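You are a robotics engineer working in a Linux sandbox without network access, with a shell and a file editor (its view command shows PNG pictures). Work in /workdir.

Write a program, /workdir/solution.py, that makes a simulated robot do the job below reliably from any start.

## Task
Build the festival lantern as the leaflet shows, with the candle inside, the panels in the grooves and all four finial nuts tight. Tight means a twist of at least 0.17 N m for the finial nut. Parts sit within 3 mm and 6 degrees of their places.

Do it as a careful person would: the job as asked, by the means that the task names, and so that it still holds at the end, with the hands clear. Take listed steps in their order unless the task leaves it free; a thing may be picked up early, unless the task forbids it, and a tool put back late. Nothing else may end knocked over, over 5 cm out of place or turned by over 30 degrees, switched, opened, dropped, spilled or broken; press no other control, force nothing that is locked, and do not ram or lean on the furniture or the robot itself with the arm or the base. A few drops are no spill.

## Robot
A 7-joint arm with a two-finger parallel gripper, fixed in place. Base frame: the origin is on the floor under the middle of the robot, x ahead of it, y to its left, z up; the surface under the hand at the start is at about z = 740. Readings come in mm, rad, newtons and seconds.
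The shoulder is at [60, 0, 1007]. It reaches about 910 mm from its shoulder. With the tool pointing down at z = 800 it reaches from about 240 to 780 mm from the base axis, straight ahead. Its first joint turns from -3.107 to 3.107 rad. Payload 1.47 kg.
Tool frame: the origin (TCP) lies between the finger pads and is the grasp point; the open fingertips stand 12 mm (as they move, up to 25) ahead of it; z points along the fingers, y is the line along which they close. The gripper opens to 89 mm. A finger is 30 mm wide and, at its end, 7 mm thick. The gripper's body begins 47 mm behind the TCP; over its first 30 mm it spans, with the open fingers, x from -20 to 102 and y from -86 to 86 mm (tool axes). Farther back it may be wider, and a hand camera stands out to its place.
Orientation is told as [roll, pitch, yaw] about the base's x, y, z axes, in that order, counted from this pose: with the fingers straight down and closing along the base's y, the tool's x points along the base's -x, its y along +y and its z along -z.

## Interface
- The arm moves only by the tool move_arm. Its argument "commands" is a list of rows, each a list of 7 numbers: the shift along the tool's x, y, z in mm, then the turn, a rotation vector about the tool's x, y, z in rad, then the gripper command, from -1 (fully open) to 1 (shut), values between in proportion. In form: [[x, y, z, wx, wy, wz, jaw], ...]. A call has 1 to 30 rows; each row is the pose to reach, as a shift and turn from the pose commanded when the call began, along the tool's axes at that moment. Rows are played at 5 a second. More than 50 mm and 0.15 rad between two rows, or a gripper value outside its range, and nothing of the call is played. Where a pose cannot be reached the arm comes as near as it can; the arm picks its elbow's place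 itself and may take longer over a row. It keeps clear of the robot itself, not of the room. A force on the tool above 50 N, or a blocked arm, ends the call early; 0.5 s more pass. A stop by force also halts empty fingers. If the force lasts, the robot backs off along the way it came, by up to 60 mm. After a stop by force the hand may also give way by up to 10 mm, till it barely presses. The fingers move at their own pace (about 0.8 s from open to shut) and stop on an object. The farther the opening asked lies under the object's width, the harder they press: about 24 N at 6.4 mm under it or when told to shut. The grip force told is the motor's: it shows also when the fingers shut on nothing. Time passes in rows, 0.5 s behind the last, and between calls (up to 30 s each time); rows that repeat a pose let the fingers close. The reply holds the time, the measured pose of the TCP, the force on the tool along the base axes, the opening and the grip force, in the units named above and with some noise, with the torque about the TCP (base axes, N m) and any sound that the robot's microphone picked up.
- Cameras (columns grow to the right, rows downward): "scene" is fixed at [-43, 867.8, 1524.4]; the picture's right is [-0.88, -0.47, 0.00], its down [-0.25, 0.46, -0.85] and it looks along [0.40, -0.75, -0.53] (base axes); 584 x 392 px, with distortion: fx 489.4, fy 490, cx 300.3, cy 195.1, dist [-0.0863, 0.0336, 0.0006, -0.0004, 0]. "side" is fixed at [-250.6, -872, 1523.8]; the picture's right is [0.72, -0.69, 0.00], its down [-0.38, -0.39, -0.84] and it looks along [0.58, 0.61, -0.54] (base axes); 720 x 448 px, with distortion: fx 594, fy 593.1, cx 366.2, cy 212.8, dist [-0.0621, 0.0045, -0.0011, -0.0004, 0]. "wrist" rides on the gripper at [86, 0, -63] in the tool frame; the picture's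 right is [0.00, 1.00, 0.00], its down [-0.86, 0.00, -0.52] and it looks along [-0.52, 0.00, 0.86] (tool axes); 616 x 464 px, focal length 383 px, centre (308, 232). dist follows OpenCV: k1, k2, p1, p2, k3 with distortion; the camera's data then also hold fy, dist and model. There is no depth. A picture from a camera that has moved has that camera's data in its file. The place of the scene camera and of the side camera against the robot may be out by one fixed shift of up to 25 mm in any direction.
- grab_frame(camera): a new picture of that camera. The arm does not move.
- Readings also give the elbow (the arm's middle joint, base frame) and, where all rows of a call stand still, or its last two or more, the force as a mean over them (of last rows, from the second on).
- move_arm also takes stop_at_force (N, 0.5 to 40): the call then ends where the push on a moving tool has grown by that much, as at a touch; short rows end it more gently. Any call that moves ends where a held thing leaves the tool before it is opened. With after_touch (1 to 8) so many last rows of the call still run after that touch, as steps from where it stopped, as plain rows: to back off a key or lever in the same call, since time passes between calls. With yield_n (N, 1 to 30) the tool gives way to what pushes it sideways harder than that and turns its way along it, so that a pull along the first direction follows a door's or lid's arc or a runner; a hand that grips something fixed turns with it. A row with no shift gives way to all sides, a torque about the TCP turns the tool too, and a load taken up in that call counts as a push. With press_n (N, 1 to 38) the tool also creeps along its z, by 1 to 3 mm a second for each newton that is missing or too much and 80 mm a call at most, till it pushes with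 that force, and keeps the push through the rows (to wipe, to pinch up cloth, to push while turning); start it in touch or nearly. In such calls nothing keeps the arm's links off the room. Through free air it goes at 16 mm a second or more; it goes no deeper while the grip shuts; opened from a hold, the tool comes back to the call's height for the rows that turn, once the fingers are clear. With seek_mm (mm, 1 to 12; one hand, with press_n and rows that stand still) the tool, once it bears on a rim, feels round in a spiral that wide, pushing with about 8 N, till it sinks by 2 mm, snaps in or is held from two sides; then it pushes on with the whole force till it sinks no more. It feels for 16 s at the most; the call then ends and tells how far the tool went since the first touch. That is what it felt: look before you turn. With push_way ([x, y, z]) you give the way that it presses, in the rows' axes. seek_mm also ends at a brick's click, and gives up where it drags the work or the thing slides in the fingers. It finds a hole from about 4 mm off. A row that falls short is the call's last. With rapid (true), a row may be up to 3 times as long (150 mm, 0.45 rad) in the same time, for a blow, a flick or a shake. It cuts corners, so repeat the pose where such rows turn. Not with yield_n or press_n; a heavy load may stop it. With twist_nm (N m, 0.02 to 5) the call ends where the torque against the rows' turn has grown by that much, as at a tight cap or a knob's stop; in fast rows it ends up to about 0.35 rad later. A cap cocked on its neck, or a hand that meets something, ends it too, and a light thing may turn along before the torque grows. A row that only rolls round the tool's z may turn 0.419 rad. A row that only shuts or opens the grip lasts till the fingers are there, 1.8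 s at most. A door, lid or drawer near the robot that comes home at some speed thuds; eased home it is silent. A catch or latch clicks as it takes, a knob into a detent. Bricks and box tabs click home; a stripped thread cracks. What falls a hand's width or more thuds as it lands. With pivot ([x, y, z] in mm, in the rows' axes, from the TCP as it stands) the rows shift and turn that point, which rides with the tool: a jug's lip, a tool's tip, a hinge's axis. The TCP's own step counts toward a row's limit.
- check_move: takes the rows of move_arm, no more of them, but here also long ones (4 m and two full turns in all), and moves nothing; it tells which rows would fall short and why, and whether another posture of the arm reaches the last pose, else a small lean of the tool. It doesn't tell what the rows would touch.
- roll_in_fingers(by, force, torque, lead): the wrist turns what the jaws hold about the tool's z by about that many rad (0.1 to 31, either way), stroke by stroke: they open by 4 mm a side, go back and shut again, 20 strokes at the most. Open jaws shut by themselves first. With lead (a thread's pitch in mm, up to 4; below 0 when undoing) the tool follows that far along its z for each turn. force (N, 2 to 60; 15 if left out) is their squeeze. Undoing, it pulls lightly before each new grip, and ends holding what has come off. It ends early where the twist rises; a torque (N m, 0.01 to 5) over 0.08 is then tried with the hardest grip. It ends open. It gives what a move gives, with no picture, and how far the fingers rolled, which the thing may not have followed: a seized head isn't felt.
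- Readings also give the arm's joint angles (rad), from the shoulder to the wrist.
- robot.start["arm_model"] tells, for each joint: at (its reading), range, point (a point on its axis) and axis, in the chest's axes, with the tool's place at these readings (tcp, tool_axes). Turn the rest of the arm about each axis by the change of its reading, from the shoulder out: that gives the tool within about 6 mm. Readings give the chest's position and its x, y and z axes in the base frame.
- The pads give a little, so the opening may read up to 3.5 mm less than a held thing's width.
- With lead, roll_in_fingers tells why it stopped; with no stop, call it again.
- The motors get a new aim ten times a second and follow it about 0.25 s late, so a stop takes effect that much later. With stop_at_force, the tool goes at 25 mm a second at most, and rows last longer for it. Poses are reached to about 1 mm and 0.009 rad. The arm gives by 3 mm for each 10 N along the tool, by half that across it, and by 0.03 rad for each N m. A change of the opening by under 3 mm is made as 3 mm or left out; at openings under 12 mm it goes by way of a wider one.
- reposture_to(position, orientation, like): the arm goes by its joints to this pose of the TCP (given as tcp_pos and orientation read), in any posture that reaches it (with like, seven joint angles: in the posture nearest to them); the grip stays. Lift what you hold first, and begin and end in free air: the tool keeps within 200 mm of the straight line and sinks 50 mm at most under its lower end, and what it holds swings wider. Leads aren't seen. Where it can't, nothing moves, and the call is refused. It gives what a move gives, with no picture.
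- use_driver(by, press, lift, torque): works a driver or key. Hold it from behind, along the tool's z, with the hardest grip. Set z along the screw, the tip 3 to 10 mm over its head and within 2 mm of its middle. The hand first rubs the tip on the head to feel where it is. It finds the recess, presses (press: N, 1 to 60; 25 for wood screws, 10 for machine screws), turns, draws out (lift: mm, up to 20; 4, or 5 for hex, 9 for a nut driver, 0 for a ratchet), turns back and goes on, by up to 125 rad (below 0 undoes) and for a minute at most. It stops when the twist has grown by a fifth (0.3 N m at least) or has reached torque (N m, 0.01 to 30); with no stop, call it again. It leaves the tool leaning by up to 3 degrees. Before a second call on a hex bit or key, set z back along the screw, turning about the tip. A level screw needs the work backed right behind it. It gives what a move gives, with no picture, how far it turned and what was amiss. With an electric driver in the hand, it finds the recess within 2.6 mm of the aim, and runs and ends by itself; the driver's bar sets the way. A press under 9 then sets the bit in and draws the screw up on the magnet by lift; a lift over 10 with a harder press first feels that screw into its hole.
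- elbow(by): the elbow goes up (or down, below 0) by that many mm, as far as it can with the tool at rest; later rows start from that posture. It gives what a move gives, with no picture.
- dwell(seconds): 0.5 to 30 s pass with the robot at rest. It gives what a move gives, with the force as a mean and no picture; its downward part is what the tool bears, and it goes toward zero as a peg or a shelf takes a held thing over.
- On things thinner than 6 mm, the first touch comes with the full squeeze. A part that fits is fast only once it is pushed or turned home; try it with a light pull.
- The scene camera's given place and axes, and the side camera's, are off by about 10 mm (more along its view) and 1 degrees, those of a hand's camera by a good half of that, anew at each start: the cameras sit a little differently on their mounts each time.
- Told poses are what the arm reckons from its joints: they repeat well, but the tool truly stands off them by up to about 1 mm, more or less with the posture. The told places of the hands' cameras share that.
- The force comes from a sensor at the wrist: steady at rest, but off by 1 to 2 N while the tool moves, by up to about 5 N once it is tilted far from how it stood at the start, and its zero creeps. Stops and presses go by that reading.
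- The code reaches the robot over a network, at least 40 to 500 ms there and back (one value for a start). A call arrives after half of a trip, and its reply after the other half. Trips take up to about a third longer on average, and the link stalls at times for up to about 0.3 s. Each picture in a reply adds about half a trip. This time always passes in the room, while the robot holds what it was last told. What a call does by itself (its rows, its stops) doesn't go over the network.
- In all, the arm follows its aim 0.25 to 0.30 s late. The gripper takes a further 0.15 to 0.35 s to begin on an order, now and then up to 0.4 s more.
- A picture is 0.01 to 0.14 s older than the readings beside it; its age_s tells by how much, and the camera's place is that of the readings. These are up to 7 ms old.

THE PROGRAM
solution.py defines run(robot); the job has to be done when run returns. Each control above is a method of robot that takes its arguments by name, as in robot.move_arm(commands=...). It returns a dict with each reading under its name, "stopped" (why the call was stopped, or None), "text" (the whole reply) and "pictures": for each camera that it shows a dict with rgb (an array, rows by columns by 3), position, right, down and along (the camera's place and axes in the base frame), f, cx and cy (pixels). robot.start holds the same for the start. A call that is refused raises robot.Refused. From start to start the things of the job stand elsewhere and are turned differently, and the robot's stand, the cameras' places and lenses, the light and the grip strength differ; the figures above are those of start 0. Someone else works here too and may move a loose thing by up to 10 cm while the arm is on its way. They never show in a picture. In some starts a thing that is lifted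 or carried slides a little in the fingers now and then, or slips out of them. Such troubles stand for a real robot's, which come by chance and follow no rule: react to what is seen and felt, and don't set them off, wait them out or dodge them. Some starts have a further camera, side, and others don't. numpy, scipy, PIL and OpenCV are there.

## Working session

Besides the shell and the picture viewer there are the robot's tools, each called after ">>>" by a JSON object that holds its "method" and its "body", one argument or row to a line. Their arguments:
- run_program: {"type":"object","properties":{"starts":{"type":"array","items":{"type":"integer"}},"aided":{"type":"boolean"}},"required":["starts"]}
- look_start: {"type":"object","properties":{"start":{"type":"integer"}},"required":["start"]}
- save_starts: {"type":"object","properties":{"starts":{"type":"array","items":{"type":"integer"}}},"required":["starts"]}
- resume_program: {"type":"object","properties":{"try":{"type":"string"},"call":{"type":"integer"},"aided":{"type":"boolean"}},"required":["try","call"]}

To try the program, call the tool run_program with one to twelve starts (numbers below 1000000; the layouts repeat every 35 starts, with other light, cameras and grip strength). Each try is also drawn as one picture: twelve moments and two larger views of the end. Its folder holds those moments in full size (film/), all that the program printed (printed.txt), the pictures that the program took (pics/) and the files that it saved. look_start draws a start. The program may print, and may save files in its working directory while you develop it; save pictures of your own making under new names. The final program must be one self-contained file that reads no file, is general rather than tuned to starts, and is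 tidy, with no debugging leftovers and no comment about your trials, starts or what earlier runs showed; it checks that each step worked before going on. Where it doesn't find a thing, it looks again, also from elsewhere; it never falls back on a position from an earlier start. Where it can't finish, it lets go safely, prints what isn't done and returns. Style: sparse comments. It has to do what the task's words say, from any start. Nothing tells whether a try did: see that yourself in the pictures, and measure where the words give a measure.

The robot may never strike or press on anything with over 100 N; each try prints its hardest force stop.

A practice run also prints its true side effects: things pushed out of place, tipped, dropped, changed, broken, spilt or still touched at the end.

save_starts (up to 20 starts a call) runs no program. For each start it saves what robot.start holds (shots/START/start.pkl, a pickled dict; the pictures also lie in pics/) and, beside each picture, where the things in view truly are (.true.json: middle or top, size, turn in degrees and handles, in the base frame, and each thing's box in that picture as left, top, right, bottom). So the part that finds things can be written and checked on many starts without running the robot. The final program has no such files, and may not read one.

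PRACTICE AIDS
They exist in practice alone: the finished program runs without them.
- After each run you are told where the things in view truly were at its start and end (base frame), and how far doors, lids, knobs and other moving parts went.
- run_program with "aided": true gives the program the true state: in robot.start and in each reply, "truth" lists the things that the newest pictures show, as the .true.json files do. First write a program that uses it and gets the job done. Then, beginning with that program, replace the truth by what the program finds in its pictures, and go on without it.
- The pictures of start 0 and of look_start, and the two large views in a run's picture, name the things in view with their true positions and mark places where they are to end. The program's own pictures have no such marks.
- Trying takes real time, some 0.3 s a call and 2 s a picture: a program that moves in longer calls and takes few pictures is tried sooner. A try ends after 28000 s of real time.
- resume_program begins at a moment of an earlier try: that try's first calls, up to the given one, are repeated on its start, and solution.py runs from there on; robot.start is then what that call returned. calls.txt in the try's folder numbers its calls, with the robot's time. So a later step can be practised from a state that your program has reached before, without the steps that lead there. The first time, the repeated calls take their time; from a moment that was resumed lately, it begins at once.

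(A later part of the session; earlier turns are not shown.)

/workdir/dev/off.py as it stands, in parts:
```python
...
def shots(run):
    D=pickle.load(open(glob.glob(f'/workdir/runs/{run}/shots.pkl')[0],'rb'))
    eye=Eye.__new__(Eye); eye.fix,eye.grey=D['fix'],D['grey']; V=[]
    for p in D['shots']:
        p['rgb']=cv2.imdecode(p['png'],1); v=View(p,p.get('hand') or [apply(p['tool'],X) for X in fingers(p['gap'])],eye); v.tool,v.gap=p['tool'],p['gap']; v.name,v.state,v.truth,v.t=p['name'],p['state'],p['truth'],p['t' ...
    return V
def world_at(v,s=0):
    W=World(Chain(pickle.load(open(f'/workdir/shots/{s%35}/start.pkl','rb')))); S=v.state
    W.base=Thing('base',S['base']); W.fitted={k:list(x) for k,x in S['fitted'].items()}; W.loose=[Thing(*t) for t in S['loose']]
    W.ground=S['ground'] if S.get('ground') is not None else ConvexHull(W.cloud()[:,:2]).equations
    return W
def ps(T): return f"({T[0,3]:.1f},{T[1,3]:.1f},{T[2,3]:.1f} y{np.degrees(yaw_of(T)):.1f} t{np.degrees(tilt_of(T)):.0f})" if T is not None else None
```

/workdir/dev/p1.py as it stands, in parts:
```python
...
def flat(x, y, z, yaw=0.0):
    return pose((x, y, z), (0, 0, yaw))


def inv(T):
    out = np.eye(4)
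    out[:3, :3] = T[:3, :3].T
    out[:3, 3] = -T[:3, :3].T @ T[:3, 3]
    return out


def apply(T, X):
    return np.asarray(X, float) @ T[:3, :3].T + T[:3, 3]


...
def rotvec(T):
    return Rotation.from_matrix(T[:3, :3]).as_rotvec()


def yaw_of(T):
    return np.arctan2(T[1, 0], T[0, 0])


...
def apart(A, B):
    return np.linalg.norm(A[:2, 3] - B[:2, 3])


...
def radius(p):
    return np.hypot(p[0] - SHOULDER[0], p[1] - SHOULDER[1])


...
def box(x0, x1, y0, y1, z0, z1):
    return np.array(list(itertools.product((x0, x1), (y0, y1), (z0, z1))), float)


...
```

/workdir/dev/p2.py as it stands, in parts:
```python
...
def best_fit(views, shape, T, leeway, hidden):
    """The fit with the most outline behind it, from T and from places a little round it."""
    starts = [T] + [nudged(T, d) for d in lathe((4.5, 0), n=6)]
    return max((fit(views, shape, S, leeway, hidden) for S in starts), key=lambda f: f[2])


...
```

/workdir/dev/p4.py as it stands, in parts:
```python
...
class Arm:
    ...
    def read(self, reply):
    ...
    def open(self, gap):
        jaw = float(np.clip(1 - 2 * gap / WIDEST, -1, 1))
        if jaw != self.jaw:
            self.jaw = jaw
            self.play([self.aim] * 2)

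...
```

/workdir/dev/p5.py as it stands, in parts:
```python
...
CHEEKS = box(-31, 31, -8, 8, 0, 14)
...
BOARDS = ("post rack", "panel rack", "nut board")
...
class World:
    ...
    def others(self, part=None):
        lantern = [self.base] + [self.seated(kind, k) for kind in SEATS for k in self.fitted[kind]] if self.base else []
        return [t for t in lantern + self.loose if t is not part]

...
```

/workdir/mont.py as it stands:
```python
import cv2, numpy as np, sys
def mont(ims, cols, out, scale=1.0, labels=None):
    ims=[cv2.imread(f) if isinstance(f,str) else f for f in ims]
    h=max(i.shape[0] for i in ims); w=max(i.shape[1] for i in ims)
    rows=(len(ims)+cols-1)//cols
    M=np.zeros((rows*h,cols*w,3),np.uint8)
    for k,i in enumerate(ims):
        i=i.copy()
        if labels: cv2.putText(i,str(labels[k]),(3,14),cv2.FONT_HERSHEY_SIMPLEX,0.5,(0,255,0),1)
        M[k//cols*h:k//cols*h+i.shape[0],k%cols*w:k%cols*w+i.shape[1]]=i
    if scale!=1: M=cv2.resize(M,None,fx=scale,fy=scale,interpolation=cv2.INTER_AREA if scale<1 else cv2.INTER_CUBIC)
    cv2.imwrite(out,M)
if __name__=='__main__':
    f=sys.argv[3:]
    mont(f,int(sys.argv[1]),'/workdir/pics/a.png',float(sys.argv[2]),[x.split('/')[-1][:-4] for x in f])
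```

```bash
cd /workdir; cat dev/p5.py
```

```text
# ---------------------------------------------------------------- the table and what stands on it

@dataclass(frozen=True)
class Handling:
    point: float    # height at which the pads take the part
    width: float
    grips: int      # ways round it that the fingers can close
    repeats: int    # turns in which it fits its seat
    entry: float    # how far it slides down into that seat
    top: float
    probe: float    # the opening at which the fingertips bear on its top
    rests: tuple    # the tilts at which it can be set down


HANDLING = {
    "base": Handling(31.5, 47.5, 4, 4, 0, ROD_TOP, 0, (0,)),
    "candle": Handling(24, 38, 24, 24, 6.5, 48, 22, (0, QUARTER)),
    "post": Handling(65, 19.5, 4, 1, 119, POST_HEIGHT, 12, (0, QUARTER)),
    "panel": Handling(63, 3, 2, 2, 95, PANEL_HEIGHT, 0, (QUARTER,)),
    "roof": Handling(34, 22.5, 24, 4, 19, 55, 0, (0,)),
    "nut": Handling(11, 24, 24, 24, 7.3, 24, 0, NUT_RESTS),
}
EDGE_POINT, EDGEWISE = 84.0, 2 * PANEL_HALF
THREAD = 6.2
SEATS = {
    "candle": [flat(0, 0, 22)],
    "post": [C @ flat(0, 0, 22, np.pi) for C in CORNERS],
    "panel": [flat(0, 0, 0, k * QUARTER) @ flat(0, ROD_AT, 27) for k in range(4)],
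    "roof": [flat(0, 0, 122)],
    "nut": [lifted(C, 127.5) for C in CORNERS],
}
CHEEKS = box(-31, 31, -8, 8, 0, 14)
BODIES = {
    "base": [PLINTH] + [c for c, _ in RODS],
    "candle": [c for c, _ in CANDLE],
    "post": [c for c, _ in POST],
    "panel": [c for c, _ in PANEL],
    "roof": [ROOF_PLATE[0][0], np.vstack([slab(36, 36), slab(14, 14, flat(0, 0, 22))]), lathe((11, 20), (11, 55), n=12)],
    "nut": [lathe((7, 0), (12, 4), (12, 14.5), (2, 24), n=12)],
    "post rack": [box(-60, 60, -60, 60, 0, BOARD)] + [apply(S, lathe((2.5, 0), (2.5, 18), n=6)) for S in POST_SEATS],
    "panel rack": [box(-50, 50, -95, 95, 0, BOARD)] + [apply(S, CHEEKS) for S in PANEL_SEATS],
    "nut board": [box(-25, 25, -100, 100, 0, BOARD)] + [lathe((2, 10), (2, 21), at=(0, y), n=6) for y in (-75, -25, 25, 75)],
    "leaflet": [np.vstack([box(-212, 212, -2, 165, 0, 0), box(-212, 212, 156, 162, 275, 275)])],
}
CLOUDS = {kind: surface(bodies, 12 if kind == "leaflet" else 5) for kind, bodies in BODIES.items()}
BOARDS = ("post rack", "panel rack", "nut board")
ALIKE = {"candle": ("candle", "leaflet"), "post": ("base", "post", "panel rack", "leaflet"),
         "panel": ("panel", "roof", "leaflet"), "roof": ("panel", "roof", "leaflet")}
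SPARE = 19.0


@dataclass(eq=False)
class Thing:
    kind: str
    T: np.ndarray
    astray: bool = False

    @property
    def cloud(self):
        return apply(self.T, CLOUDS[self.kind])

    @property
    def bodies(self):
        return [apply(self.T, corners) for corners in BODIES[self.kind]]

    @property
    def middle(self):
        return apply(self.T, (0, 0, HANDLING[self.kind].top / 2))

    @property
    def upright(self):
        return tilt_of(self.T) < 0.1

    def flipped(self):
        """A post or a panel is the same from either end."""
        return Thing(self.kind, self.T @ pose((0, 0, HANDLING[self.kind].top), (np.pi, 0, 0)))


@dataclass
class Grip:
    """How the fingers hold a part: the tool's pose in the part's frame, and the width between the pads."""
    kind: str
    tool: np.ndarray
    width: float

    def part(self, T):
        return Thing(self.kind, T @ inv(self.tool))

    @property
    def open(self):
        return min(self.width + SPARE, WIDEST)


@dataclass
class Plan:
    """The tool's poses where it takes a part and where that is in place, and how far above this it must let go."""
    grip: Grip
    take: np.ndarray
    leave: np.ndarray
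    early: float


def bounds(kind):
    low, high = CLOUDS[kind].min(0), CLOUDS[kind].max(0)
    return np.array([[low[0], high[0], 0, high[1], low[2], high[2]]])


def lowest(T, *gaps):
    boxes = np.vstack([hand_boxes(gap) for gap in gaps])
    boxes[:, 2] = -boxes[:, 3]
    return T[2, 3] + np.minimum(boxes[:, 0::2] * T[2, :3], boxes[:, 1::2] * T[2, :3]).sum(1).min()


def room(cloud, T, boxes):
    """The distance from boxes at a pose to a cloud, up to 100."""
    P = apply(inv(T), cloud)
    low, high = boxes[:, 0::2].min(0) - 100, boxes[:, 1::2].max(0) + 100
    low[1] = -high[1]
    return min(100, distance_to_boxes(P[((P > low) & (P < high)).all(1)], boxes))


def grips(part, pitch):
    """Tool poses that take a part, pitched about the closing line from straight down, each with its grip."""
    h, heights = HANDLING[part.kind], part.cloud[:, 2]
    holds = [(h.point, a, h.width, 5) for a in np.arange(h.grips) * 2 * np.pi / h.grips]
    if part.kind == "panel":
        holds += [(EDGE_POINT, a, EDGEWISE, 12) for a in (QUARTER, -QUARTER)]
    floor = heights.min() + np.interp(np.ptp(heights), (3, 20), (-0.5, 2.5))
    for point, a, width, leeway in holds:
        closing = part.T[:3, :3] @ (np.sin(a), -np.cos(a), 0)
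        if abs(closing[2]) < 0.6:
            pad = (-np.clip(12 * np.sin(pitch), -7, 7), 0, fingertip(width) - 8)
            T = downward(apply(part.T, (0, 0, point)), np.arctan2(closing[0], -closing[1]))
            T = T @ pose(w=(-np.arcsin(closing[2]), 0, 0)) @ pose(w=(0, pitch, 0)) @ inv(pose(pad))
            short = max(0, floor - lowest(T, width, min(width + SPARE, WIDEST)))
            if short < leeway:
                T = backed(T, short)
                yield T, Grip(part.kind, inv(part.T) @ T, width)


class World:
    """What is known to be on the table, and the ways for the hand that follow from it."""

    def __init__(self, chain):
        self.chain, self.base, self.loose, self.ground = chain, None, [], None
        self.fitted = {kind: [] for kind in SEATS}

    def vacant(self, kind):
        return [k for k in range(len(SEATS[kind])) if k not in self.fitted[kind]]

    def seated(self, kind, seat, rise=0.0):
        return Thing(kind, lifted(self.base.T @ SEATS[kind][seat], rise))

    def others(self, part=None):
        lantern = [self.base] + [self.seated(kind, k) for kind in SEATS for k in self.fitted[kind]] if self.base else []
        return [t for t in lantern + self.loose if t is not part]

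    def cloud(self, without=None):
        return np.vstack([np.zeros((0, 3))] + [t.cloud for t in self.others(without)])

    def outside(self, points):
        """How far points lie outside the part of the table where the things stood."""
        return (points[..., :2] @ self.ground[:, :2].T + self.ground[:, 2]).max(-1)

    # finding things

    def take_stock(self, views, wanted=None):
        """Finds all the loose things anew. A `wanted` kind is also sought where it may have fallen."""
        before, self.loose = self.loose, []

        def find(kind, least, count=1):
            hidden = [X for t in self.others() if kind != "nut" or t.kind not in BOARDS for X in t.bodies]
            places = spot(views, PLANS[kind], count, res=4 if kind == "leaflet" else 3, hidden=hidden)
            found = [Thing(kind, T) for score, T in places if score > least]
            found = found or [t for t in before if t.kind == kind and kind not in SEATS]
            self.loose += found
            return found

        def fill(racks, kind, seats, material, points, judge):
            for rack, S in itertools.product(racks, seats):
                seen = np.array([v.levels(material, apply(rack.T @ S, points)[None]).mean() for v in views])
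                if not np.isfinite(seen).any() or judge(seen) > 0.33:
                    self.loose.append(Thing(kind, rack.T @ S))

        find("leaflet", 0.55)
        if self.vacant("roof"):
            find("roof", 0.55)
        posts, _, panels = find("post rack", 0.5), find("nut board", 0.6), find("panel rack", 0.3)
        if self.vacant("post"):
            fill(posts, "post", POST_SEATS, "dark", lathe((8, 1), n=8), np.nanmin)
        if self.vacant("panel"):
            fill(panels, "panel", PANEL_SEATS, "red", box(-30, 30, 0, 0, 80, 86), np.nanmedian)
        if self.vacant("candle"):
            find("candle", 0.45)
        if self.vacant("nut"):
            find("nut", 0.35, len(self.vacant("nut")))
        for kind in SEATS if wanted else ():
            missing = len(self.vacant(kind)) - sum(t.kind == kind for t in self.loose)
            for _ in range(max(missing, kind == wanted and len(SEATS[kind]) > 1)):
                if not self.find_stray(kind, views):
                    break

    def find_stray(self, kind, views):
        if kind != "nut":
            T = self.locate(kind, views, lambda points: self.outside(points) < 150)
        elif self.fitted["roof"]:
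            hidden = [X for t in self.others() if t.kind == "nut" for X in t.bodies]
            score, T = spot(views, PLANS["nut"], near=self.base.T, within=100, res=2.0, hidden=hidden, floor=self.seated("nut", 0).T[2, 3])[0]
            T = T if score > 0.35 and np.abs((inv(self.base.T) @ T)[:2, 3]).max() < 69 else None
        else:
            T = None
        if T is not None:
            self.loose.append(Thing(kind, T, astray=True))
        return T is not None

    def search(self, kind, views, without=None):
        others = self.others(without)
        return Search(kind, views, [X for t in others if t.kind in ALIKE[kind] for X in t.bodies],
                      [X for t in others if t.kind not in BOARDS for X in t.bodies])

    def locate(self, kind, views, allowed, without=None):
        """A part's pose however it lies, told with its upper end as its top and its x side the most level; or None."""
        T = self.search(kind, views, without).find(allowed)
        if T is None:
            return None
        if kind in ("post", "panel") and T[2, 2] < 0:
            T = Thing(kind, T).flipped().T
        if kind in ("candle", "post"):
            turn = np.arctan2(T[2, 0], T[2, 1])
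            T = T @ flat(0, 0, 0, -(turn if kind == "candle" else round(turn / QUARTER) * QUARTER))
        self.loose = [t for t in self.loose if t is without or t.kind != kind or room(t.cloud, T, bounds(kind)) > -3]
        return T

    def measure(self, part, views, known=False):
        """An upright part's or a nut's pose from close views, or None if it isn't about where it was thought to be."""
        if part.kind == "nut":
            floor = TABLE if part.middle[2] < TABLE + 80 else self.seated("nut", 0).T[2, 3]
            score, T = spot(views, PLANS["nut"], near=pose(part.middle), within=30, res=1.5, floor=floor)[0]
            if score < 0.35:
                return None
            if known:
                middle = fit(views, BALL, pose(apply(part.T, NUT_MIDDLE)), ROUND, reaches=(14, 8, 5, 5))[0]
                return nudged(part.T, middle[:3, 3] - apply(part.T, NUT_MIDDLE))
            T, score = nut_pose(views, T)
            return T if score > 6 else None
        shape, leeway = {"candle": (CANDLE, ROUND), "post": (POST_TOP, ROUND), "roof": (ROOF, ON_TABLE),
                         "panel": (PANEL, (30, 30, 0, 0.01, 0.01, 0.1)), "base": (BASE, ON_TABLE)}[part.kind]
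        near = [t for t in self.others(part) if apart(t.T, part.T) < 180 and t.kind not in BOARDS + ("leaflet",)]
        hidden = [] if part.kind == "post" else [X for t in near for X in t.bodies]
        if part.kind == "panel":
            hidden.append(apply(part.T, CHEEKS))
        T, share, _ = best_fit(views, shape, flat(*part.T[:3, 3], yaw_of(part.T)), leeway, hidden)
        clearly = 1.0
        if part.kind == "post" and not known:
            T, clearly = groove_side(views, T, np.radians(np.arange(0, 360, 4)))
        return flat(*T[:3, 3], yaw_of(T)) if share > 0.55 and clearly > 0.35 else None

    def still_there(self, part, view):
        if part.upright or part.kind == "nut":
            T = self.measure(part, [view], known=True)
            return T is not None and apart(T, part.T) < 4
        return self.search(part.kind, [view], part).score(part.T) > -0.05

    def lantern_shape(self):
        """What shows best of the lantern as far as it is built, in the base's frame."""
        if self.fitted["roof"]:
            return [(apply(SEATS["roof"][0], corners), material) for corners, material in ROOF_PLATE]
        parts = [(apply(SEATS[kind][k], corners), None if kind == "candle" else "dark")
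                 for kind in ("candle", "post", "panel") for k in self.fitted[kind] for corners in BODIES[kind]]
        return parts + ([(PLINTH, "dark")] + RODS if self.fitted["post"] else BASE)

    def fit_lantern(self, views, T, method=best_fit):
        hidden = [X for t in self.loose if t.kind in SEATS and apart(t.T, T) < 250 for X in t.bodies]
        return method(views, self.lantern_shape(), T, ON_TABLE, hidden)

    def lantern_shift(self, T):
        return max(apart(T @ C, self.base.T @ C) for C in CORNERS)

    def find_lantern(self, views):
        """Follows the lantern if it has been moved."""
        T, share, _ = self.fit_lantern(views, self.base.T, fit)
        if share > 0.5 and self.lantern_shift(T) < 2:
            return
        layer = ("red", 128, [slab(69, 69)]) if self.fitted["roof"] else ("dark", 15, [slab(67, 67)])
        guesses = [G @ flat(0, 0, 0, k * QUARTER) for _, G in spot(views, ([layer], QUARTER), 3, self.base.T, 220) for k in range(4)]
        fits = [self.fit_lantern(views, G, fit) for G in guesses]
        T = max(fits, key=lambda f: f[1] * f[2] * (1 - 0.04 * abs(wrap(yaw_of(f[0]) - yaw_of(self.base.T)))))[0]
        T, share, _ = self.fit_lantern(views, T)
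        if share < 0.4:
            raise Setback("the lantern isn't to be seen")
        self.base.T = T

    # ways for the hand

    def climb(self, T, height):
        """Poses from T up to a height, drawn in as far as the arm's reach demands; None if that fails."""
        path = [T]
        while T[2, 3] < height - 0.01:
            T = lifted(T, min(25, height - T[2, 3]))
            a = azimuth(T[:3, 3])
            inward = np.sign(450 - radius(T[:3, 3])) * np.array([np.cos(a), np.sin(a), 0])
            T = next((U for U in (nudged(T, d * inward) for d in range(0, 41, 5)) if self.chain.joints(U) is not None), None)
            if T is None:
                return None
            path.append(T)
        return path

    def route(self, A, q, B, gaps, grip):
        """The ways up from A and down to B, at the lowest height where the swing between them is clear."""
        if apart(A, B) < 4 and np.linalg.norm(rotvec(inv(A) @ B)) < 0.03:
            return ([B], [B]) if B[2, 3] > A[2, 3] else ([], [A, B])
        cloud = self.cloud()

        def clearance(T, gap):
            hand = room(cloud, T, hand_boxes(gap))
            return min(hand, room(cloud, grip.part(T).T, bounds(grip.kind))) if grip else hand

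        def bottom(T):
            return min(lowest(T, gaps[1]), grip.part(T).cloud[:, 2].min() if grip else np.inf)

        least = [min(15, clearance(T, gap) - 3) for T, gap in zip((A, B), gaps)]
        for level in TABLE + np.array([125, 175, 220, 265, 310]):
            ways = [self.climb(T, T[2, 3] + level - bottom(T)) for T in (A, B)]
            if None in ways:
                continue
            start, end = (self.chain.joints(way[-1]) for way in ways)
            if end is None:
                continue
            start = q if start is None or len(ways[0]) == 1 else start
            swing = [self.chain.forward(start + t * (end - start))[0] for t in np.linspace(0, 1, 16)]
            if (all(clearance(T, max(gaps)) > (28 if grip else 22) and bottom(T) > TABLE + 115 for T in swing)
                    and all(clearance(T, gap) > need for way, gap, need in zip(ways, gaps, least) for T in way)):
                return ways[0][1:], ways[1][::-1]
        raise Setback("there is no clear way for the hand")

    def viewpoint(self, cloud, target, heading, distance):
        """A tool pose that points at a target from about that far, or None."""
        for back, lean in itertools.product((0, 50, 100), (0, 0.2, 0.4, 0.6, 0.8)):
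            T = leaned(downward(target, heading), lean) @ pose((0, 0, -distance - back))
            if self.chain.joints(lifted(T, 20)) is not None and self.chain.joints(T) is not None:
                if room(cloud, T, hand_boxes(WIDEST)) > 30:
                    return T

    def all_round(self, target, distance, turn=0.0):
        """Up to four tool poses from which the camera sees a point from all sides."""
        cloud, headings = self.cloud(), azimuth(target) + turn + np.array([-2.4, -0.8, 0.8, 2.4])
        return [T for T in (self.viewpoint(cloud, target, heading, distance) for heading in headings) if T is not None]

    def two_sides(self, target, headings, distance):
        """Two tool poses from which the camera has a free sight of a point, from different sides."""
        cloud, found = self.cloud(), []
        beyond = cloud[(np.linalg.norm(cloud - target, axis=1) > 45) & (cloud[:, 2] > target[2] + 10)] - target
        for heading in headings:
            T = self.viewpoint(cloud, target, heading, distance)
            if T is not None:
                sight = apply(T, CAMERA_AT) - target
                blocked = (np.linalg.norm(np.cross(beyond, sight), axis=1) < 18 * np.linalg.norm(sight)).any()
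                found.append((2 * blocked + np.linalg.norm(sight) / 100 + 0.2 * abs(wrap(heading - azimuth(target))), heading, T))
        if len(found) < 2:
            raise Setback("the camera can't get a view")
        pair = min(itertools.combinations(found, 2), key=lambda f: f[0][0] + f[1][0] + abs(abs(wrap(f[0][1] - f[1][1])) - QUARTER))
        return [T for _, _, T in pair]

    def strain(self, cloud, T, gap, rise):
        """How awkward it is for the hand to stand at T and to rise from there."""
        q = self.chain.joints(T)
        if q is None or self.chain.joints(lifted(T, rise)) is None:
            return np.inf
        clear = min(room(cloud, backed(T, h), hand_boxes(gap)) for h in (0, 15, 30, 60))
        return np.inf if clear < 1.5 else max(0, 15 / clear - 1) + 0.3 * (q[6] / np.pi) ** 2

    def best_place(self, cloud, grip, take, places, entry):
        """The cost and the plan of the easiest of some places for a part that is held so."""
        least, best = np.inf, None
        floor, leeway = (TABLE + ROD_TOP + 4, 60) if entry > 50 and grip.width == EDGEWISE else (TABLE + 1.5, 9)
        for place in places:
            leave = place @ grip.tool
            early = max(0, floor - lowest(leave, grip.open, grip.width))
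            if early < leeway and leave[2, 2] < -0.45:
                cost = 3 * early / leeway + self.strain(cloud, lifted(leave, early), grip.open - 4, entry + 30 - early)
                if cost < least:
                    least, best = cost, Plan(grip, take, leave, early)
        return least, best

    def plan(self, part, places, entry, steepest=60):
        """The easiest grip that serves both where the part is and at one of the places, or None."""
        cloud, best, least = self.cloud(part), None, np.inf
        ends = [part, part.flipped()] if part.kind in ("post", "panel") and not part.upright else [part]
        for degrees in sorted(range(-steepest, steepest + 1, 10), key=abs):
            if abs(degrees) / 10 >= least:
                break
            takes = [(abs(degrees) / 10 + 6 * abs(T[2, 1]) + 4 * (grip.width == EDGEWISE) + self.strain(cloud, T, grip.open, 30), T, grip)
                     for end in ends for T, grip in grips(end, np.radians(degrees))]
            for cost, take, grip in sorted(takes, key=lambda t: t[0])[:6]:
                if cost < least:
                    more, plan = self.best_place(cloud, grip, take, places, entry)
                    if cost + more < least:
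                        best, least = plan, cost + more
        return best

    def seat_places(self, kind):
        repeats = HANDLING[kind].repeats
        return [self.seated(kind, k, THREAD * (kind == "nut")).T @ flat(0, 0, 0, 2 * np.pi * j / repeats)
                for k in self.vacant(kind) for j in range(repeats)]

    def into_seat(self, part):
        if part.upright or part.kind in ("panel", "roof"):
            return self.plan(part, self.seat_places(part.kind), HANDLING[part.kind].entry, 0 if part.kind == "nut" else 60)

    def table_places(self, kind, rest, without=None):
        """Roomy places in easy reach, amid the things on the table, for a part at a tilt."""
        cloud = self.cloud(without)
        spots = np.array([[SHOULDER[0] + r * np.cos(a), r * np.sin(a), TABLE]
                          for r in range(340, 621, 40) for a in np.arange(-1.6, 2.2, 0.07)])
        chosen = []
        for p in sorted(spots[self.outside(spots) < -30], key=lambda p: -np.linalg.norm(cloud - p, axis=1).min()):
            if len(chosen) < 4 and all(np.linalg.norm(p - other) > 70 for other in chosen):
                chosen.append(p)
        tipped = Thing(kind, pose(w=(rest, 0, 0)))
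        tipped = nudged(tipped.T, (0, -tipped.middle[1], -tipped.cloud[:, 2].min()))
        turns = np.array([0, -0.6, 0.6]) - QUARTER if rest else np.arange(12) * np.pi / 6
        places = [flat(*p, azimuth(p) + turn) @ tipped for p in chosen for turn in turns]
        return [T for T in places if room(cloud, T, bounds(kind)) > 15]

    def onto_table(self, part):
        """A way to set a part down in easy reach, as nearly upright as one grip allows."""
        plans = (self.plan(part, self.table_places(part.kind, rest, part), 0) for rest in HANDLING[part.kind].rests)
        return next(filter(None, plans), None)

    def within_reach(self):
        """The nearest pose of the base, by a clear way, at which an upright hand reaches all the rods."""
        cloud = self.cloud(self.base)
        moves = itertools.product(range(-180, 181, 12), range(-180, 181, 12), (0, -0.25, 0.25, -0.5, 0.5))
        for x, y, turn in sorted(moves, key=lambda m: np.hypot(m[0], m[1]) + 60 * abs(m[2])):
            goal = nudged(self.base.T, (x, y, 0), (0, 0, turn))
            if farthest_rod(goal) < EASY_REACH - 12 and room(cloud, goal, bounds("base")) > 20:
                least = min(12, room(cloud, self.base.T, bounds("base")) - 3)
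                if all(room(cloud, T, bounds("base")) > least for T in stepped(self.base.T, goal, 15)):
                    return goal
        raise Setback("there is no room to bring the base nearer")


def farthest_rod(base):
    return max(radius((base @ C)[:3, 3]) for C in CORNERS)
```

```bash
cd /workdir; cat dev/p6.py
```

```text
# ---------------------------------------------------------------- the job

SEARCH = np.vstack([np.zeros(3), lathe((1.3, 0), n=6), lathe((2.6, 0), n=12)])
VIEW_DISTANCE = {"candle": 110, "post": 90, "panel": 90, "roof": 110, "nut": 125, "base": 80}
SLIDE = 25.0    # allowance for a part that has slid down in the fingers
PITCH = 1.0
FIRM, TIGHT = 0.3, 0.21
TRIES = 8


class Job:
    def __init__(self, robot):
        self.robot, self.arm = robot, Arm(robot)
        self.world = World(self.arm.chain)
        self.eye = self.grip = self.lost_at = None
        self.rounds = self.misses = 0
        self.bias, self.tight = np.zeros(3), set()

    # moving and looking

    def check_hold(self):
        grip = self.grip
        if grip and abs(self.arm.gap - grip.width) > min(4, grip.width / 2):
            self.grip, self.lost_at = None, grip.part(self.arm.T).middle
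            raise Lost(f"the {grip.kind} has left the fingers")

    def expect_free(self, stopped):
        self.check_hold()
        if stopped:
            raise Setback(f"a move was {stopped}")

    def travel(self, T, gap=WIDEST):
        """Up, over and down to T. An empty hand opens to `gap` on the way."""
        arm = self.arm
        up, down = self.world.route(arm.aim, arm.q, T, (arm.gap, arm.gap if self.grip else gap), self.grip)
        self.expect_free(arm.follow(up, step=30))
        if not self.grip:
            arm.open(gap)
        if mismatch(arm.aim, down[0]) > 1:
            self.expect_free(arm.swing(down[0]))
        self.expect_free(arm.follow(down, step=12, rest=1, **({"stop_at_force": 8} if len(down) > 1 else {})))

    def snap(self, T=None):
        if T is not None:
            self.travel(T)
        hand = [apply(self.arm.T, X) for X in fingers(self.arm.gap)] + (self.grip.part(self.arm.T).bodies if self.grip else [])
        return self.robot.grab_frame(camera="wrist")["pictures"]["wrist"], hand

    def look(self, T=None):
        return View(*self.snap(T), self.eye)

    def survey(self):
        """Looks over the whole table, from other places each time, and finds everything on it."""
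        world = self.world
        ring, offset = ((520, 0), (520, 12), (560, 6), (500, -7))[self.rounds % 4]
        self.rounds += 1
        angles = np.radians(np.arange(-55, 96, 25) + offset)
        shots = [self.snap(leaned(downward([SHOULDER[0] + ring * np.cos(a), ring * np.sin(a), TABLE + 440], a), 0.54))
                 for a in angles[::1 if azimuth(self.arm.p) < angles.mean() else -1]]
        self.eye = self.eye or Eye([picture["rgb"] for picture, _ in shots])
        views = [View(*shot, self.eye) for shot in shots]
        if world.ground is None:
            return self.find_base(views)
        world.find_lantern(views)
        x, y, _ = world.base.middle if self.lost_at is None else self.lost_at
        views += [self.look(T) for T in world.all_round(np.array([x, y, TABLE + 40]), 230, 0.5 * self.misses)]
        world.take_stock(views, self.wanted())

    def find_base(self, views):
        """Finds the bare base, and corrects the camera's place by views all round it."""
        world = self.world
        score, T = max((spot([v], PLANS["base"])[0] for v in views), key=lambda found: found[0])
        if score < 0.15:
            raise Setback("the base isn't to be seen")
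        world.base = Thing("base", T)
        world.take_stock(views)
        world.base.T, share = calibrate(self.eye, views + [self.look(P) for P in world.all_round(T[:3, 3] + 30 * UP, 180)], T)
        if share < 0.6:
            self.eye.fix = np.eye(4)
            raise Setback("the views of the base don't agree")
        world.take_stock(views)
        world.ground = ConvexHull(world.cloud()[:, :2]).equations

    def lantern_stands(self):
        """Whether, seen from where the hand is, the lantern stands where it is thought to."""
        T, share, _ = self.world.fit_lantern([self.look()], self.world.base.T, fit)
        return share > 0.45 and self.world.lantern_shift(T) < 1.8

    def measure_lantern(self):
        world, target = self.world, self.world.base.middle
        views = [self.look(T) for T in world.two_sides(target, azimuth(target) + np.arange(-3, 4) * np.pi / 4, 220)]
        T, share, _ = world.fit_lantern(views, world.base.T)
        if share < 0.45:
            raise Setback("the lantern isn't where it was")
        if world.lantern_shift(T) > 1.2:
            world.base.T, self.bias = T, np.zeros(3)

    def examine(self, part):
        """Takes a close look at a part and corrects its pose; searches round it if it doesn't stand there."""
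        world, views = self.world, []
        for searched in (False, True):
            if part.upright or part.kind == "nut":
                top = part.middle + HANDLING[part.kind].top / 2 * UP
                headings = azimuth(top) + np.arange(-3, 4) * np.pi / 4 + 0.3 * (self.misses % 3 + searched)
                if part.kind == "panel":
                    headings = yaw_of(part.T) + QUARTER * np.arange(4)
                views = [self.look(T) for T in world.two_sides(top, headings, VIEW_DISTANCE[part.kind])]
                T = world.measure(part, views)
                if T is not None:
                    part.T = T
                    return
            elif searched:
                return
            if searched or part.kind not in PROBES:
                break
            views += [self.look(T) for T in world.all_round(part.middle, 140, 0.5 * self.misses)]
            T = world.locate(part.kind, views, lambda points: np.linalg.norm(points - part.middle, axis=1) < 100, part)
            if T is None:
                break
            part.T = T
        raise Setback(f"the {part.kind} isn't where it was")

    # handling

    def take(self, part, plan, lift=25, look=True):
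        arm, world, grip, h = self.arm, self.world, plan.grip, HANDLING[part.kind]
        way = world.climb(backed(plan.take, 30), plan.take[2, 3] + h.top - h.point + 48)
        if way is None:
            raise Setback(f"the {part.kind} is out of reach")
        self.travel(way[-1], grip.open)
        if look and not world.still_there(part, self.look()):
            raise Setback(f"the {part.kind} has moved")
        self.expect_free(arm.follow(way[::-1] + [plan.take], step=4, stop_at_force=5))
        arm.open(0)
        if abs(arm.gap - grip.width) > min(3.5, grip.width / 2):
            arm.open(grip.open)
            raise Setback(f"the fingers didn't get the {part.kind}")
        self.grip, world.loose = grip, [t for t in world.loose if t is not part]
        self.expect_free(arm.follow([backed(plan.take, lift)], step=8))

    def release(self):
        self.arm.open(self.grip.width + SPARE - 4)
        self.grip = None

    def lower(self, T, marks, end):
        """Straight down to the height `end` over T, slowly near the marked heights. True if it met something."""
        heights, h = [], self.arm.aim[2, 3] - T[2, 3]
        while h > end:
            h = max(end, h - (1.5 if any(-5 < h - mark < 20 for mark in marks) else 5))
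            heights.append(h)
        stopped = self.arm.follow([lifted(T, h) for h in heights], stop_at_force=6)
        self.check_hold()
        return bool(stopped)

    def set_down(self, plan):
        self.travel(lifted(plan.leave, SLIDE + 15))
        if not self.lower(plan.leave, (0,), -8):
            raise Setback(f"the {self.grip.kind} found no table under it")
        part = self.grip.part(plan.leave)
        self.world.loose.append(part)
        self.release()
        self.expect_free(self.arm.follow([backed(self.arm.aim, 20)], step=10))
        return part

    def put_aside(self):
        world, kind = self.world, self.grip.kind
        for rest in (0, *HANDLING[kind].rests):
            plan = world.best_place(world.cloud(), self.grip, None, world.table_places(kind, rest), 0)[1]
            if plan:
                return self.set_down(plan)
        raise Setback(f"there is no room to put the {kind} down")

    def bring_base_near(self):
        """Moves the bare base to where an upright hand reaches its farthest rod."""
        world = self.world
        plan = world.plan(world.base, [world.within_reach()], 0, 20)
        if plan is None:
            raise Setback("the base is out of reach")
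        self.take(world.base, plan, lift=12)
        try:
            self.expect_free(self.arm.follow([lifted(plan.leave, 12)], step=8, rest=1))
        finally:
            if self.grip:
                self.lower(lifted(self.arm.aim, plan.leave[2, 3] - self.arm.aim[2, 3]), (0,), -8)
                world.base.T = flat(*self.grip.part(self.arm.aim).T[:2, 3], TABLE, yaw_of(self.grip.part(self.arm.aim).T))
                self.release()
        self.examine(world.base)

    def fetch(self, kind):
        """Takes a part in a grip that serves for its seat, first setting it up or nearer if need be."""
        world = self.world
        parts = sorted((t for t in world.loose if t.kind == kind), key=lambda t: (not t.astray, radius(t.middle)))
        if not parts:
            raise Setback(f"no {kind} is to be seen")
        part = parts[self.misses // 2 % len(parts)]
        for _ in range(5):
            self.examine(part)
            plan = world.into_seat(part)
            if plan:
                return self.take(part, plan)
            plan = world.onto_table(part)
            if plan is None:
                raise Setback(f"the hand finds no grip on the {kind}")
            self.take(part, plan)
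            part = self.set_down(plan)
        raise Setback(f"the {kind} doesn't stay upright")

    def choose_seat(self):
        """The seat for the held part, the plan for it, and the tool's pose over it."""
        world, grip = self.world, self.grip
        entry = HANDLING[grip.kind].entry
        plan = world.best_place(world.cloud(), grip, None, world.seat_places(grip.kind), entry)[1]
        if plan is None:
            raise Setback(f"the hand can't bring the {grip.kind} to its seat")
        place = grip.part(plan.leave).T
        seat = min(world.vacant(grip.kind), key=lambda k: apart(world.seated(grip.kind, k).T, place))
        return seat, plan, lifted(plan.leave, SLIDE + max(entry + 5, TABLE + ROD_TOP - place[2, 3]))

    def feel_in(self, plan):
        """Lowers the held part into its seat, trying all round till it goes in. Gives how high the tool stays."""
        arm, kind, T = self.arm, self.grip.kind, plan.leave
        entry = rim = HANDLING[kind].entry
        # In a shallow seat a part that has slid stops as high as one on the rim, so the rim is felt too.
        shallow = entry < SLIDE
        for offset in [SEARCH[0], 4.5 * T[:3, 1]] * shallow + list(SEARCH):
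            aim = nudged(T, self.bias + offset)
            self.expect_free(arm.follow([lifted(aim, arm.aim[2, 3] - T[2, 3])], step=10))
            if not self.lower(aim, (entry, 0), plan.early or -5) and not plan.early:
                raise Setback(f"the {kind} found no seat")
            high = arm.p[2] - T[2, 3]
            if high < rim - min(0.5 * entry, 30):
                self.bias = self.bias + offset / 2
                return high
            rim = max(rim, high) if shallow else rim
            self.expect_free(arm.follow([lifted(arm.aim, 3 + entry * shallow)], step=10))
        raise Setback(f"the {kind} doesn't go in")

    def upright_at(self, point, gap):
        """An upright tool pose at a point of the lantern, turned as the hand is if that is there already."""
        arm, cloud = self.arm, self.world.cloud()
        if apart(arm.aim, pose(point)) < 8 and tilt_of(arm.aim) > np.pi - 0.03:
            return downward(point + self.bias, yaw_of(arm.aim))
        choices = [downward(point + self.bias, yaw_of(self.world.base.T) + k * QUARTER) for k in range(4)]
        return min(choices, key=lambda T: self.world.strain(cloud, lifted(T, 12), gap, 30))

    def excess(self, part, most):
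        """Feels with the fingertips how far a part stands above its pose, which is `most` at the most."""
        arm, h = self.arm, HANDLING[part.kind]
        T = self.upright_at(apply(part.T, (0, 0, h.top + fingertip(h.probe))), h.probe)
        highest = Thing(part.kind, lifted(part.T, most))
        self.world.loose.append(highest)
        try:
            self.travel(lifted(T, most + 12), h.probe)
        finally:
            self.world.loose.remove(highest)
        high = arm.p[2] - T[2, 3] if self.lower(T, (0, most), -4) else -np.inf
        self.expect_free(arm.follow([lifted(arm.aim, 12)], step=12))
        return high

    def install(self):
        """Seats the held part in the lantern and makes sure that it is down."""
        world, kind = self.world, self.grip.kind
        seat, plan, over = self.choose_seat()
        try:
            self.travel(over)
            if kind != "roof" and not self.lantern_stands():
                self.measure_lantern()
                seat, plan, over = self.choose_seat()
                self.travel(over)
            high = self.feel_in(plan)
            self.release()
        except Lost:
            if apart(self.arm.T, over) > 8:
                raise
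            high = min(HANDLING[kind].entry, 50)
        if high > 1.5:
            part = world.seated(kind, seat, THREAD * (kind == "nut"))
            high = self.excess(part, high)
            if abs(high) > 2:
                self.lost_at, part.T = part.middle, lifted(part.T, max(high, 0))
                plan = world.into_seat(part) if high > 0 else None
                if plan:
                    self.take(part, plan, look=False)
                raise Setback(f"the {kind} isn't down in its seat")
        world.fitted[kind].append(seat)

    def tighten(self, seat):
        """Runs a nut down its rod, tightens it, and feels that it has come down onto the roof."""
        arm, nut, h = self.arm, self.world.seated("nut", seat), HANDLING["nut"]
        home = self.upright_at(apply(nut.T, (0, 0, 28)), h.width + SPARE - 4)
        self.travel(lifted(home, THREAD), h.width + SPARE - 4)
        arm.open(0)
        if abs(arm.gap - h.width) > 3.5:
            arm.open(h.width + SPARE)
            self.world.fitted["nut"].remove(seat)
            raise Setback("the nut isn't on its rod")

        def holds(angle, torque):
            stopped = arm.roll(angle, force=15, torque=torque, lead=PITCH)
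            self.expect_free(arm.follow([lifted(home, max(0.5, arm.p[2] - home[2, 3]))], step=10))
            return "twist" in (stopped or "")

        if self.misses > 1:
            holds(-2 * np.pi, FIRM)
        run_down = any(holds(angle, torque) for angle, torque in ((18, FIRM), (18, FIRM), (8, FIRM), (6, TIGHT)))
        if not run_down or not (holds(1.5, FIRM) or holds(1.5, TIGHT)):
            raise Setback("the nut doesn't get tight")
        if abs(self.excess(nut, THREAD)) > 2:
            raise Setback("the nut binds before it is down")
        self.tight.add(seat)

    # the whole

    def wanted(self):
        return next((kind for kind in SEATS if self.world.vacant(kind)), None)

    def progress(self):
        return sum(map(len, self.world.fitted.values())) + len(self.tight)

    def undone(self):
        counts = {f"{kind} to be fitted": len(self.world.vacant(kind)) for kind in SEATS}
        counts["nut to be tightened"] = len(SEATS["nut"]) - len(self.tight)
        return [f"{count} x {what}" for what, count in counts.items() if count]

    def advance(self):
        world = self.world
        slack = set(world.fitted["nut"]) - self.tight
        if self.grip:
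            self.install()
        elif slack:
            self.tighten(min(slack))
        elif not self.progress() and farthest_rod(world.base.T) > EASY_REACH:
            self.bring_base_near()
        else:
            if self.wanted() == "roof":
                self.measure_lantern()
            self.fetch(self.wanted())

    def build(self):
        """Goes on step by step. After a setback it frees the hand, looks at everything again and tries anew."""
        self.arm.follow(self.world.climb(self.arm.aim, TABLE + 380) or [])
        unsure, farthest = True, 0
        while self.undone() and self.misses < TRIES:
            try:
                if unsure:
                    if self.grip and self.grip.kind != "panel":
                        self.put_aside()
                    self.survey()
                    unsure = False
                self.advance()
            except (Setback, self.robot.Refused) as why:
                print(f"Setback: {why}")
                unsure, self.misses = True, self.misses + 1
            if self.progress() > farthest:
                farthest, self.misses, self.lost_at = self.progress(), 0, None

    def step_back(self):
        arm = self.arm
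        if self.grip:
            try:
                self.put_aside()
            except Setback:
                arm.follow([lifted(arm.aim, TABLE - arm.p[2])], step=4, stop_at_force=6)
                arm.open(arm.gap + SPARE)
        arm.follow(self.world.climb(arm.aim, TABLE + 300) or [], step=25)
        arm.open(WIDEST)


def run(robot):
    job = Job(robot)
    job.build()
    job.step_back()
    if job.undone():
        print("Not done: " + ", ".join(job.undone()))
```

```bash
cd /workdir; ls runs | tail -8; cat runs/019_start0/log.txt; cat runs/019_start6/log.txt | head -30; cat > t.py <<'EOF'
exec(open('/workdir/dev/off.py').read())
for s in (0,6):
    V=shots(f'019_start{s}')
    print([ (i,v.name) for i,v in enumerate(V)])
    print('fix',V[0].eye.fix[:3,3],np.degrees(rotvec(V[0].eye.fix)))
    for x in ALL[s]:
        if 'panel' in x['name']: print({k:x[k] for k in x if k in('name','centre','size','yaw','foot_top_z','tilt')})
EOF
python3 t.py
```

```text
015_start4
015_start5
015_start6
016_start6
017_start6
018_start1
019_start0
019_start6
[62s c34] calibrated [2.2 1.2 5. ] [ 0.5 -0.6  0.2]
[62s c34] survey 11 base (531.8,-158.2,740.0 y25.1 t0) leaflet(722,-152) roof(608,42) post rack(395,201) nut board(479,-459) panel rack(491,-363) post(388,152) post(346,208) post(444,194) post(402,250) panel(566,-363) panel(516,-363) panel(466,-363) panel(416,-363) candle(383,-18) nut(335,-261) nut(305,-324) nut(326,-381) nut(383,-240)
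[78s c40] examine 13 panel (414.2,-360.8,752.0 y89.7 t0) [ 414.2 -360.8  799. ] TRUE [416.0, -360.0, 799.0] y-92.0 t1
[86s c44]   recheck 14 (416.4,-362.1,752.0 y88.4 t0) 2.6
[96s c47] take panel (414.2,-360.8,831.5 y-90.3 t180) leave (511.4,-114.8,846.5 y25.1 t180) early 0 gap 2.8 grip 21.6
[96s c47] !! SETBACK in travel there is no clear way for the hand (413.9,-360.6,856.5 y-90.2 t180) gap 2.8
[96s c47] Traceback (most recent call last):
  File "solution.py", line 1775, in run
    try: _panel_test(J)
         ~~~~~~~~~~~^^^
  File "solution.py", line 1763, in _panel_test
    spots=W.table_places('panel',0); J.travel(lifted(spots[0]@J.grip.tool,130))
                                     ~~~~~~~~^^^^^^^^^^^^^^^^^^^^^^^^^^^^^^^^^^
  File "solution.py", line 1659, in g
    try: r=f(self,*a,**k)
           ~^^^^^^^^^^^^^
  File "solution.py", line 1298, in travel
    up, down = self.world.route(arm.aim, arm.q, T, (arm.gap, arm.gap if self.grip else gap), self.grip)
               ~~~~~~~~~~~~~~~~^^^^^^^^^^^^^^^^^^^^^^^^^^^^^^^^^^^^^^^^^^^^^^^^^^^^^^^^^^^^^^^^^^^^^^^^
  File "solution.py", line 1151, in route
    raise Setback("there is no clear way for the hand")
<run_path>.Setback: there is no clear way for the hand

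[51s c34] calibrated [ 0.5 10.4  4.2] [-0.2  0.7 -0.3]
[51s c34] survey 11 base (380.9,291.0,740.0 y58.6 t0) leaflet(546,544) roof(335,570) post rack(116,525) nut board(647,141) panel rack(479,162) post(105,477) post(68,536) post(164,514) post(127,573) panel(529,217) panel(496,180) panel(462,144) panel(429,107) candle(299,378) nut(581,63) nut(608,387) nut(554,423) nut(635,0)
[66s c40] examine 13 panel (428.7,105.3,752.0 y139.4 t0) [428.7 105.3 799. ] TRUE [428.0, 105.0, 799.0] y-42.0 t1
[73s c44]   recheck 14 (430.9,104.2,752.0 y138.6 t0) 2.5
[82s c47] take panel (428.7,105.3,831.5 y-40.6 t180) leave (339.9,316.1,846.5 y58.6 t180) early 0 gap 2.9 grip 24.0
[82s c47] !! SETBACK in travel there is no clear way for the hand (429.1,105.3,856.3 y-40.6 t180) gap 2.9
[82s c47] Traceback (most recent call last):
  File "solution.py", line 1775, in run
    try: _panel_test(J)
         ~~~~~~~~~~~^^^
  File "solution.py", line 1763, in _panel_test
    spots=W.table_places('panel',0); J.travel(lifted(spots[0]@J.grip.tool,130))
                                     ~~~~~~~~^^^^^^^^^^^^^^^^^^^^^^^^^^^^^^^^^^
  File "solution.py", line 1659, in g
    try: r=f(self,*a,**k)
           ~^^^^^^^^^^^^^
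  File "solution.py", line 1298, in travel
    up, down = self.world.route(arm.aim, arm.q, T, (arm.gap, arm.gap if self.grip else gap), self.grip)
               ~~~~~~~~~~~~~~~~^^^^^^^^^^^^^^^^^^^^^^^^^^^^^^^^^^^^^^^^^^^^^^^^^^^^^^^^^^^^^^^^^^^^^^^^
  File "solution.py", line 1151, in route
    raise Setback("there is no clear way for the hand")
<run_path>.Setback: there is no clear way for the hand

[(0, 'survey'), (1, 'survey'), (2, 'survey'), (3, 'survey'), (4, 'survey'), (5, 'survey'), (6, 'survey'), (7, 'find_base'), (8, 'find_base'), (9, 'find_base'), (10, 'find_base'), (11, 'examine'), (12, 'examine'), (13, 'take')]
fix [2.15 1.17 5.02] [ 0.46 -0.62  0.21]
{'name': 'lantern panel', 'centre': [416.0, -360.0, 799.0], 'size': [83.0, 3.0, 94.0], 'yaw': -92.0, 'tilt': 1, 'foot_top_z': [752.0, 846.0]}
{'name': 'lantern panel', 'centre': [466.0, -362.0, 799.0], 'size': [83.0, 3.0, 94.0], 'yaw': -92.0, 'tilt': 1, 'foot_top_z': [752.0, 846.0]}
{'name': 'lantern panel', 'centre': [516.0, -363.0, 799.0], 'size': [83.0, 3.0, 94.0], 'yaw': -92.0, 'tilt': 1, 'foot_top_z': [752.0, 846.0]}
{'name': 'lantern panel', 'centre': [566.0, -365.0, 799.0], 'size': [83.0, 3.0, 94.0], 'yaw': -92.0, 'tilt': 1, 'foot_top_z': [752.0, 846.0]}
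{'name': 'panel holder', 'centre': [492.0, -363.0, 753.0], 'size': [100.0, 190.0, 26.0], 'yaw': -92.0, 'tilt': 0, 'foot_top_z': [740.0, 766.0]}
{'name': 'lantern panel', 'centre': [516.0, -364.0, 799.0], 'size': [83.0, 3.0, 94.0], 'yaw': -92.0, 'tilt': 1, 'foot_top_z': [752.0, 846.0]}
[(0, 'survey'), (1, 'survey'), (2, 'survey'), (3, 'survey'), (4, 'survey'), (5, 'survey'), (6, 'survey'), (7, 'find_base'), (8, 'find_base'), (9, 'find_base'), (10, 'find_base'), (11, 'examine'), (12, 'examine'), (13, 'take')]
fix [ 0.47 10.39  4.22] [-0.25  0.67 -0.27]
{'name': 'lantern panel', 'centre': [428.0, 105.0, 799.0], 'size': [83.0, 3.0, 94.0], 'yaw': -42.0, 'tilt': 1, 'foot_top_z': [752.0, 846.0]}
{'name': 'lantern panel', 'centre': [461.0, 142.0, 799.0], 'size': [83.0, 3.0, 94.0], 'yaw': -42.0, 'tilt': 1, 'foot_top_z': [752.0, 846.0]}
{'name': 'lantern panel', 'centre': [495.0, 179.0, 799.0], 'size': [83.0, 3.0, 94.0], 'yaw': -42.0, 'tilt': 1, 'foot_top_z': [752.0, 846.0]}
{'name': 'lantern panel', 'centre': [528.0, 216.0, 799.0], 'size': [83.0, 3.0, 94.0], 'yaw': -42.0, 'tilt': 1, 'foot_top_z': [752.0, 846.0]}
```

```bash
cd /workdir; cat > t.py <<'EOF'
exec(open('/workdir/dev/off.py').read())
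ims=[]
for s in (0,6):
    V=shots(f'019_start{s}')
    W=world_at(V[11],s)
    part=min([t for t in W.loose if t.kind=='panel'],key=lambda t:radius(t.middle))
    print('guess',ps(part.T))
    near=[t for t in W.others(part) if apart(t.T,part.T)<180 and t.kind not in BOARDS+('leaflet',)]
    hidden=[X for t in near for X in t.bodies]+[apply(part.T,CHEEKS)]
    for mat in ('red','scarlet'):
      for hw,h in ((41.5,94),(41,93),(40.5,93),(41,94)):
        shape=[(box(-hw,hw,-1.5,1.5,0,h),mat)]
        for lee in ((30,30,0,.01,.01,.1),(30,30,3,.02,.02,.1)):
            T,share,n=best_fit(V[11:13],shape,part.T,lee,hidden)
            print(s,mat,hw,h,lee[2],ps(T),np.degrees(rotvec(inv(flat(0,0,0,yaw_of(T)))@T)),f'{share:.2f} {n}',apply(T,(0,0,47)))
    for v in V[11:14]:
        ims.append(cv2.resize(v.rgb[:,:,::-1],None,fx=1,fy=1))
mont(ims,3,'/workdir/pics/t1.png',1.0)
EOF
python3 t.py
```

```text
guess (416.0,-362.6,752.0 y89.7 t0)
0 red 41.5 94 0 (414.2,-360.8,752.0 y89.7 t1) [ 1.01  1.04 -0.01] 0.72 143 [ 415.   -359.94  798.99]
0 red 41.5 94 3 (415.9,-360.3,749.8 y88.2 t1) [-0.63  0.06  0.  ] 0.90 177 [ 415.36 -360.25  796.83]
0 red 41 93 0 (416.4,-360.3,752.0 y88.9 t1) [-0.64  0.13  0.  ] 0.85 167 [ 415.86 -360.16  799.  ]
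0 red 41 93 3 (416.0,-360.6,750.9 y88.4 t1) [-0.61  0.26  0.  ] 0.88 170 [ 415.51 -360.34  797.95]
0 red 40.5 93 0 (416.7,-360.8,752.0 y88.9 t1) [-0.75  0.44  0.  ] 0.76 150 [ 416.07 -360.39  798.99]
0 red 40.5 93 3 (416.5,-360.7,751.0 y88.6 t1) [-0.83  0.41  0.  ] 0.82 158 [ 415.82 -360.36  798.01]
0 red 41 94 0 (417.0,-360.0,752.0 y89.3 t1) [-0.84  0.06  0.  ] 0.69 140 [ 416.27 -359.99  798.99]
0 red 41 94 3 (416.3,-360.4,749.9 y88.4 t1) [-0.81  0.14  0.  ] 0.89 172 [ 415.65 -360.29  796.89]
0 scarlet 41.5 94 0 (413.3,-360.5,752.0 y89.5 t2) [ 1.42  0.78 -0.01] 0.63 123 [ 414.42 -359.84  798.98]
0 scarlet 41.5 94 3 (413.9,-360.1,749.6 y88.0 t1) [ 0.51 -0.4   0.  ] 0.80 159 [ 414.34 -360.4   796.55]
0 scarlet 41 93 0 (416.2,-360.2,752.0 y88.6 t1) [-0.67 -0.01 -0.  ] 0.81 158 [ 415.64 -360.18  799.  ]
0 scarlet 41 93 3 (416.2,-360.3,750.7 y88.3 t1) [-0.96 -0.02 -0.  ] 0.89 172 [ 415.42 -360.26  797.7 ]
0 scarlet 40.5 93 0 (416.1,-360.4,752.0 y88.9 t1) [-0.49  0.23  0.  ] 0.78 151 [ 415.72 -360.22  799.  ]
0 scarlet 40.5 93 3 (416.5,-360.5,750.7 y88.5 t1) [-1.05  0.34  0.  ] 0.86 166 [ 415.65 -360.17  797.73]
0 scarlet 41 94 0 (415.9,-360.0,752.0 y89.4 t0) [-0.22  0.08  0.  ] 0.65 131 [ 415.68 -359.9   799.  ]
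0 scarlet 41 94 3 (416.3,-360.3,749.7 y88.3 t1) [-0.98 -0.02 -0.  ] 0.89 172 [ 415.45 -360.27  796.69]
guess (428.5,106.5,752.0 y137.7 t0)
6 red 41.5 94 0 (428.7,105.3,752.0 y139.4 t1) [-0.25  0.58  0.  ] 0.71 143 [428.16 105.41 799.  ]
6 red 41.5 94 3 (429.0,105.6,749.9 y138.2 t1) [-1.13 -0.31 -0.  ] 0.85 164 [428.54 104.75 796.89]
6 red 41 93 0 (429.1,105.4,752.0 y138.7 t1) [-0.7   0.12  0.  ] 0.82 157 [428.61 105.06 799.  ]
6 red 41 93 3 (429.3,105.8,751.0 y138.4 t1) [-1.2  -0.06 -0.  ] 0.90 171 [428.64 105.01 797.95]
6 red 40.5 93 0 (429.3,105.4,752.0 y138.8 t1) [-0.65  0.25  0.  ] 0.81 154 [428.81 105.17 799.  ]
6 red 40.5 93 3 (429.5,105.5,751.2 y138.6 t1) [-1.    0.22  0.  ] 0.84 158 [428.83 104.98 798.22]
6 red 41 94 0 (429.2,105.8,752.0 y139.3 t1) [-0.71  0.26  0.  ] 0.72 141 [428.63 105.46 799.  ]
6 red 41 94 3 (429.2,105.8,749.9 y138.4 t1) [-1.18 -0.08 -0.  ] 0.91 172 [428.64 105.01 796.93]
6 scarlet 41.5 94 0 (428.1,104.7,752.0 y139.1 t0) [ 0.14  0.45 -0.  ] 0.68 135 [427.93 105.06 799.  ]
6 scarlet 41.5 94 3 (428.9,105.8,749.8 y138.0 t1) [-1.37 -0.46 -0.01] 0.84 161 [428.4  104.75 796.78]
6 scarlet 41 93 0 (428.9,105.5,752.0 y138.5 t1) [-0.8  -0.09 -0.  ] 0.87 166 [428.48 104.96 799.  ]
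6 scarlet 41 93 3 (428.9,105.6,751.0 y138.3 t1) [-1.14 -0.25 -0.  ] 0.91 173 [428.42 104.8  797.96]
6 scarlet 40.5 93 0 (428.9,105.2,752.0 y138.8 t1) [-0.56  0.16  0.  ] 0.85 160 [428.52 104.95 799.  ]
6 scarlet 40.5 93 3 (429.0,105.4,751.0 y138.5 t1) [-0.96  0.08  0.  ] 0.87 162 [428.47 104.88 798.04]
6 scarlet 41 94 0 (428.5,105.2,752.0 y139.1 t0) [-0.23  0.07  0.  ] 0.78 155 [428.31 105.09 799.  ]
6 scarlet 41 94 3 (428.9,105.7,750.0 y138.3 t1) [-1.13 -0.25 -0.  ] 0.90 171 [428.44 104.82 796.97]
```

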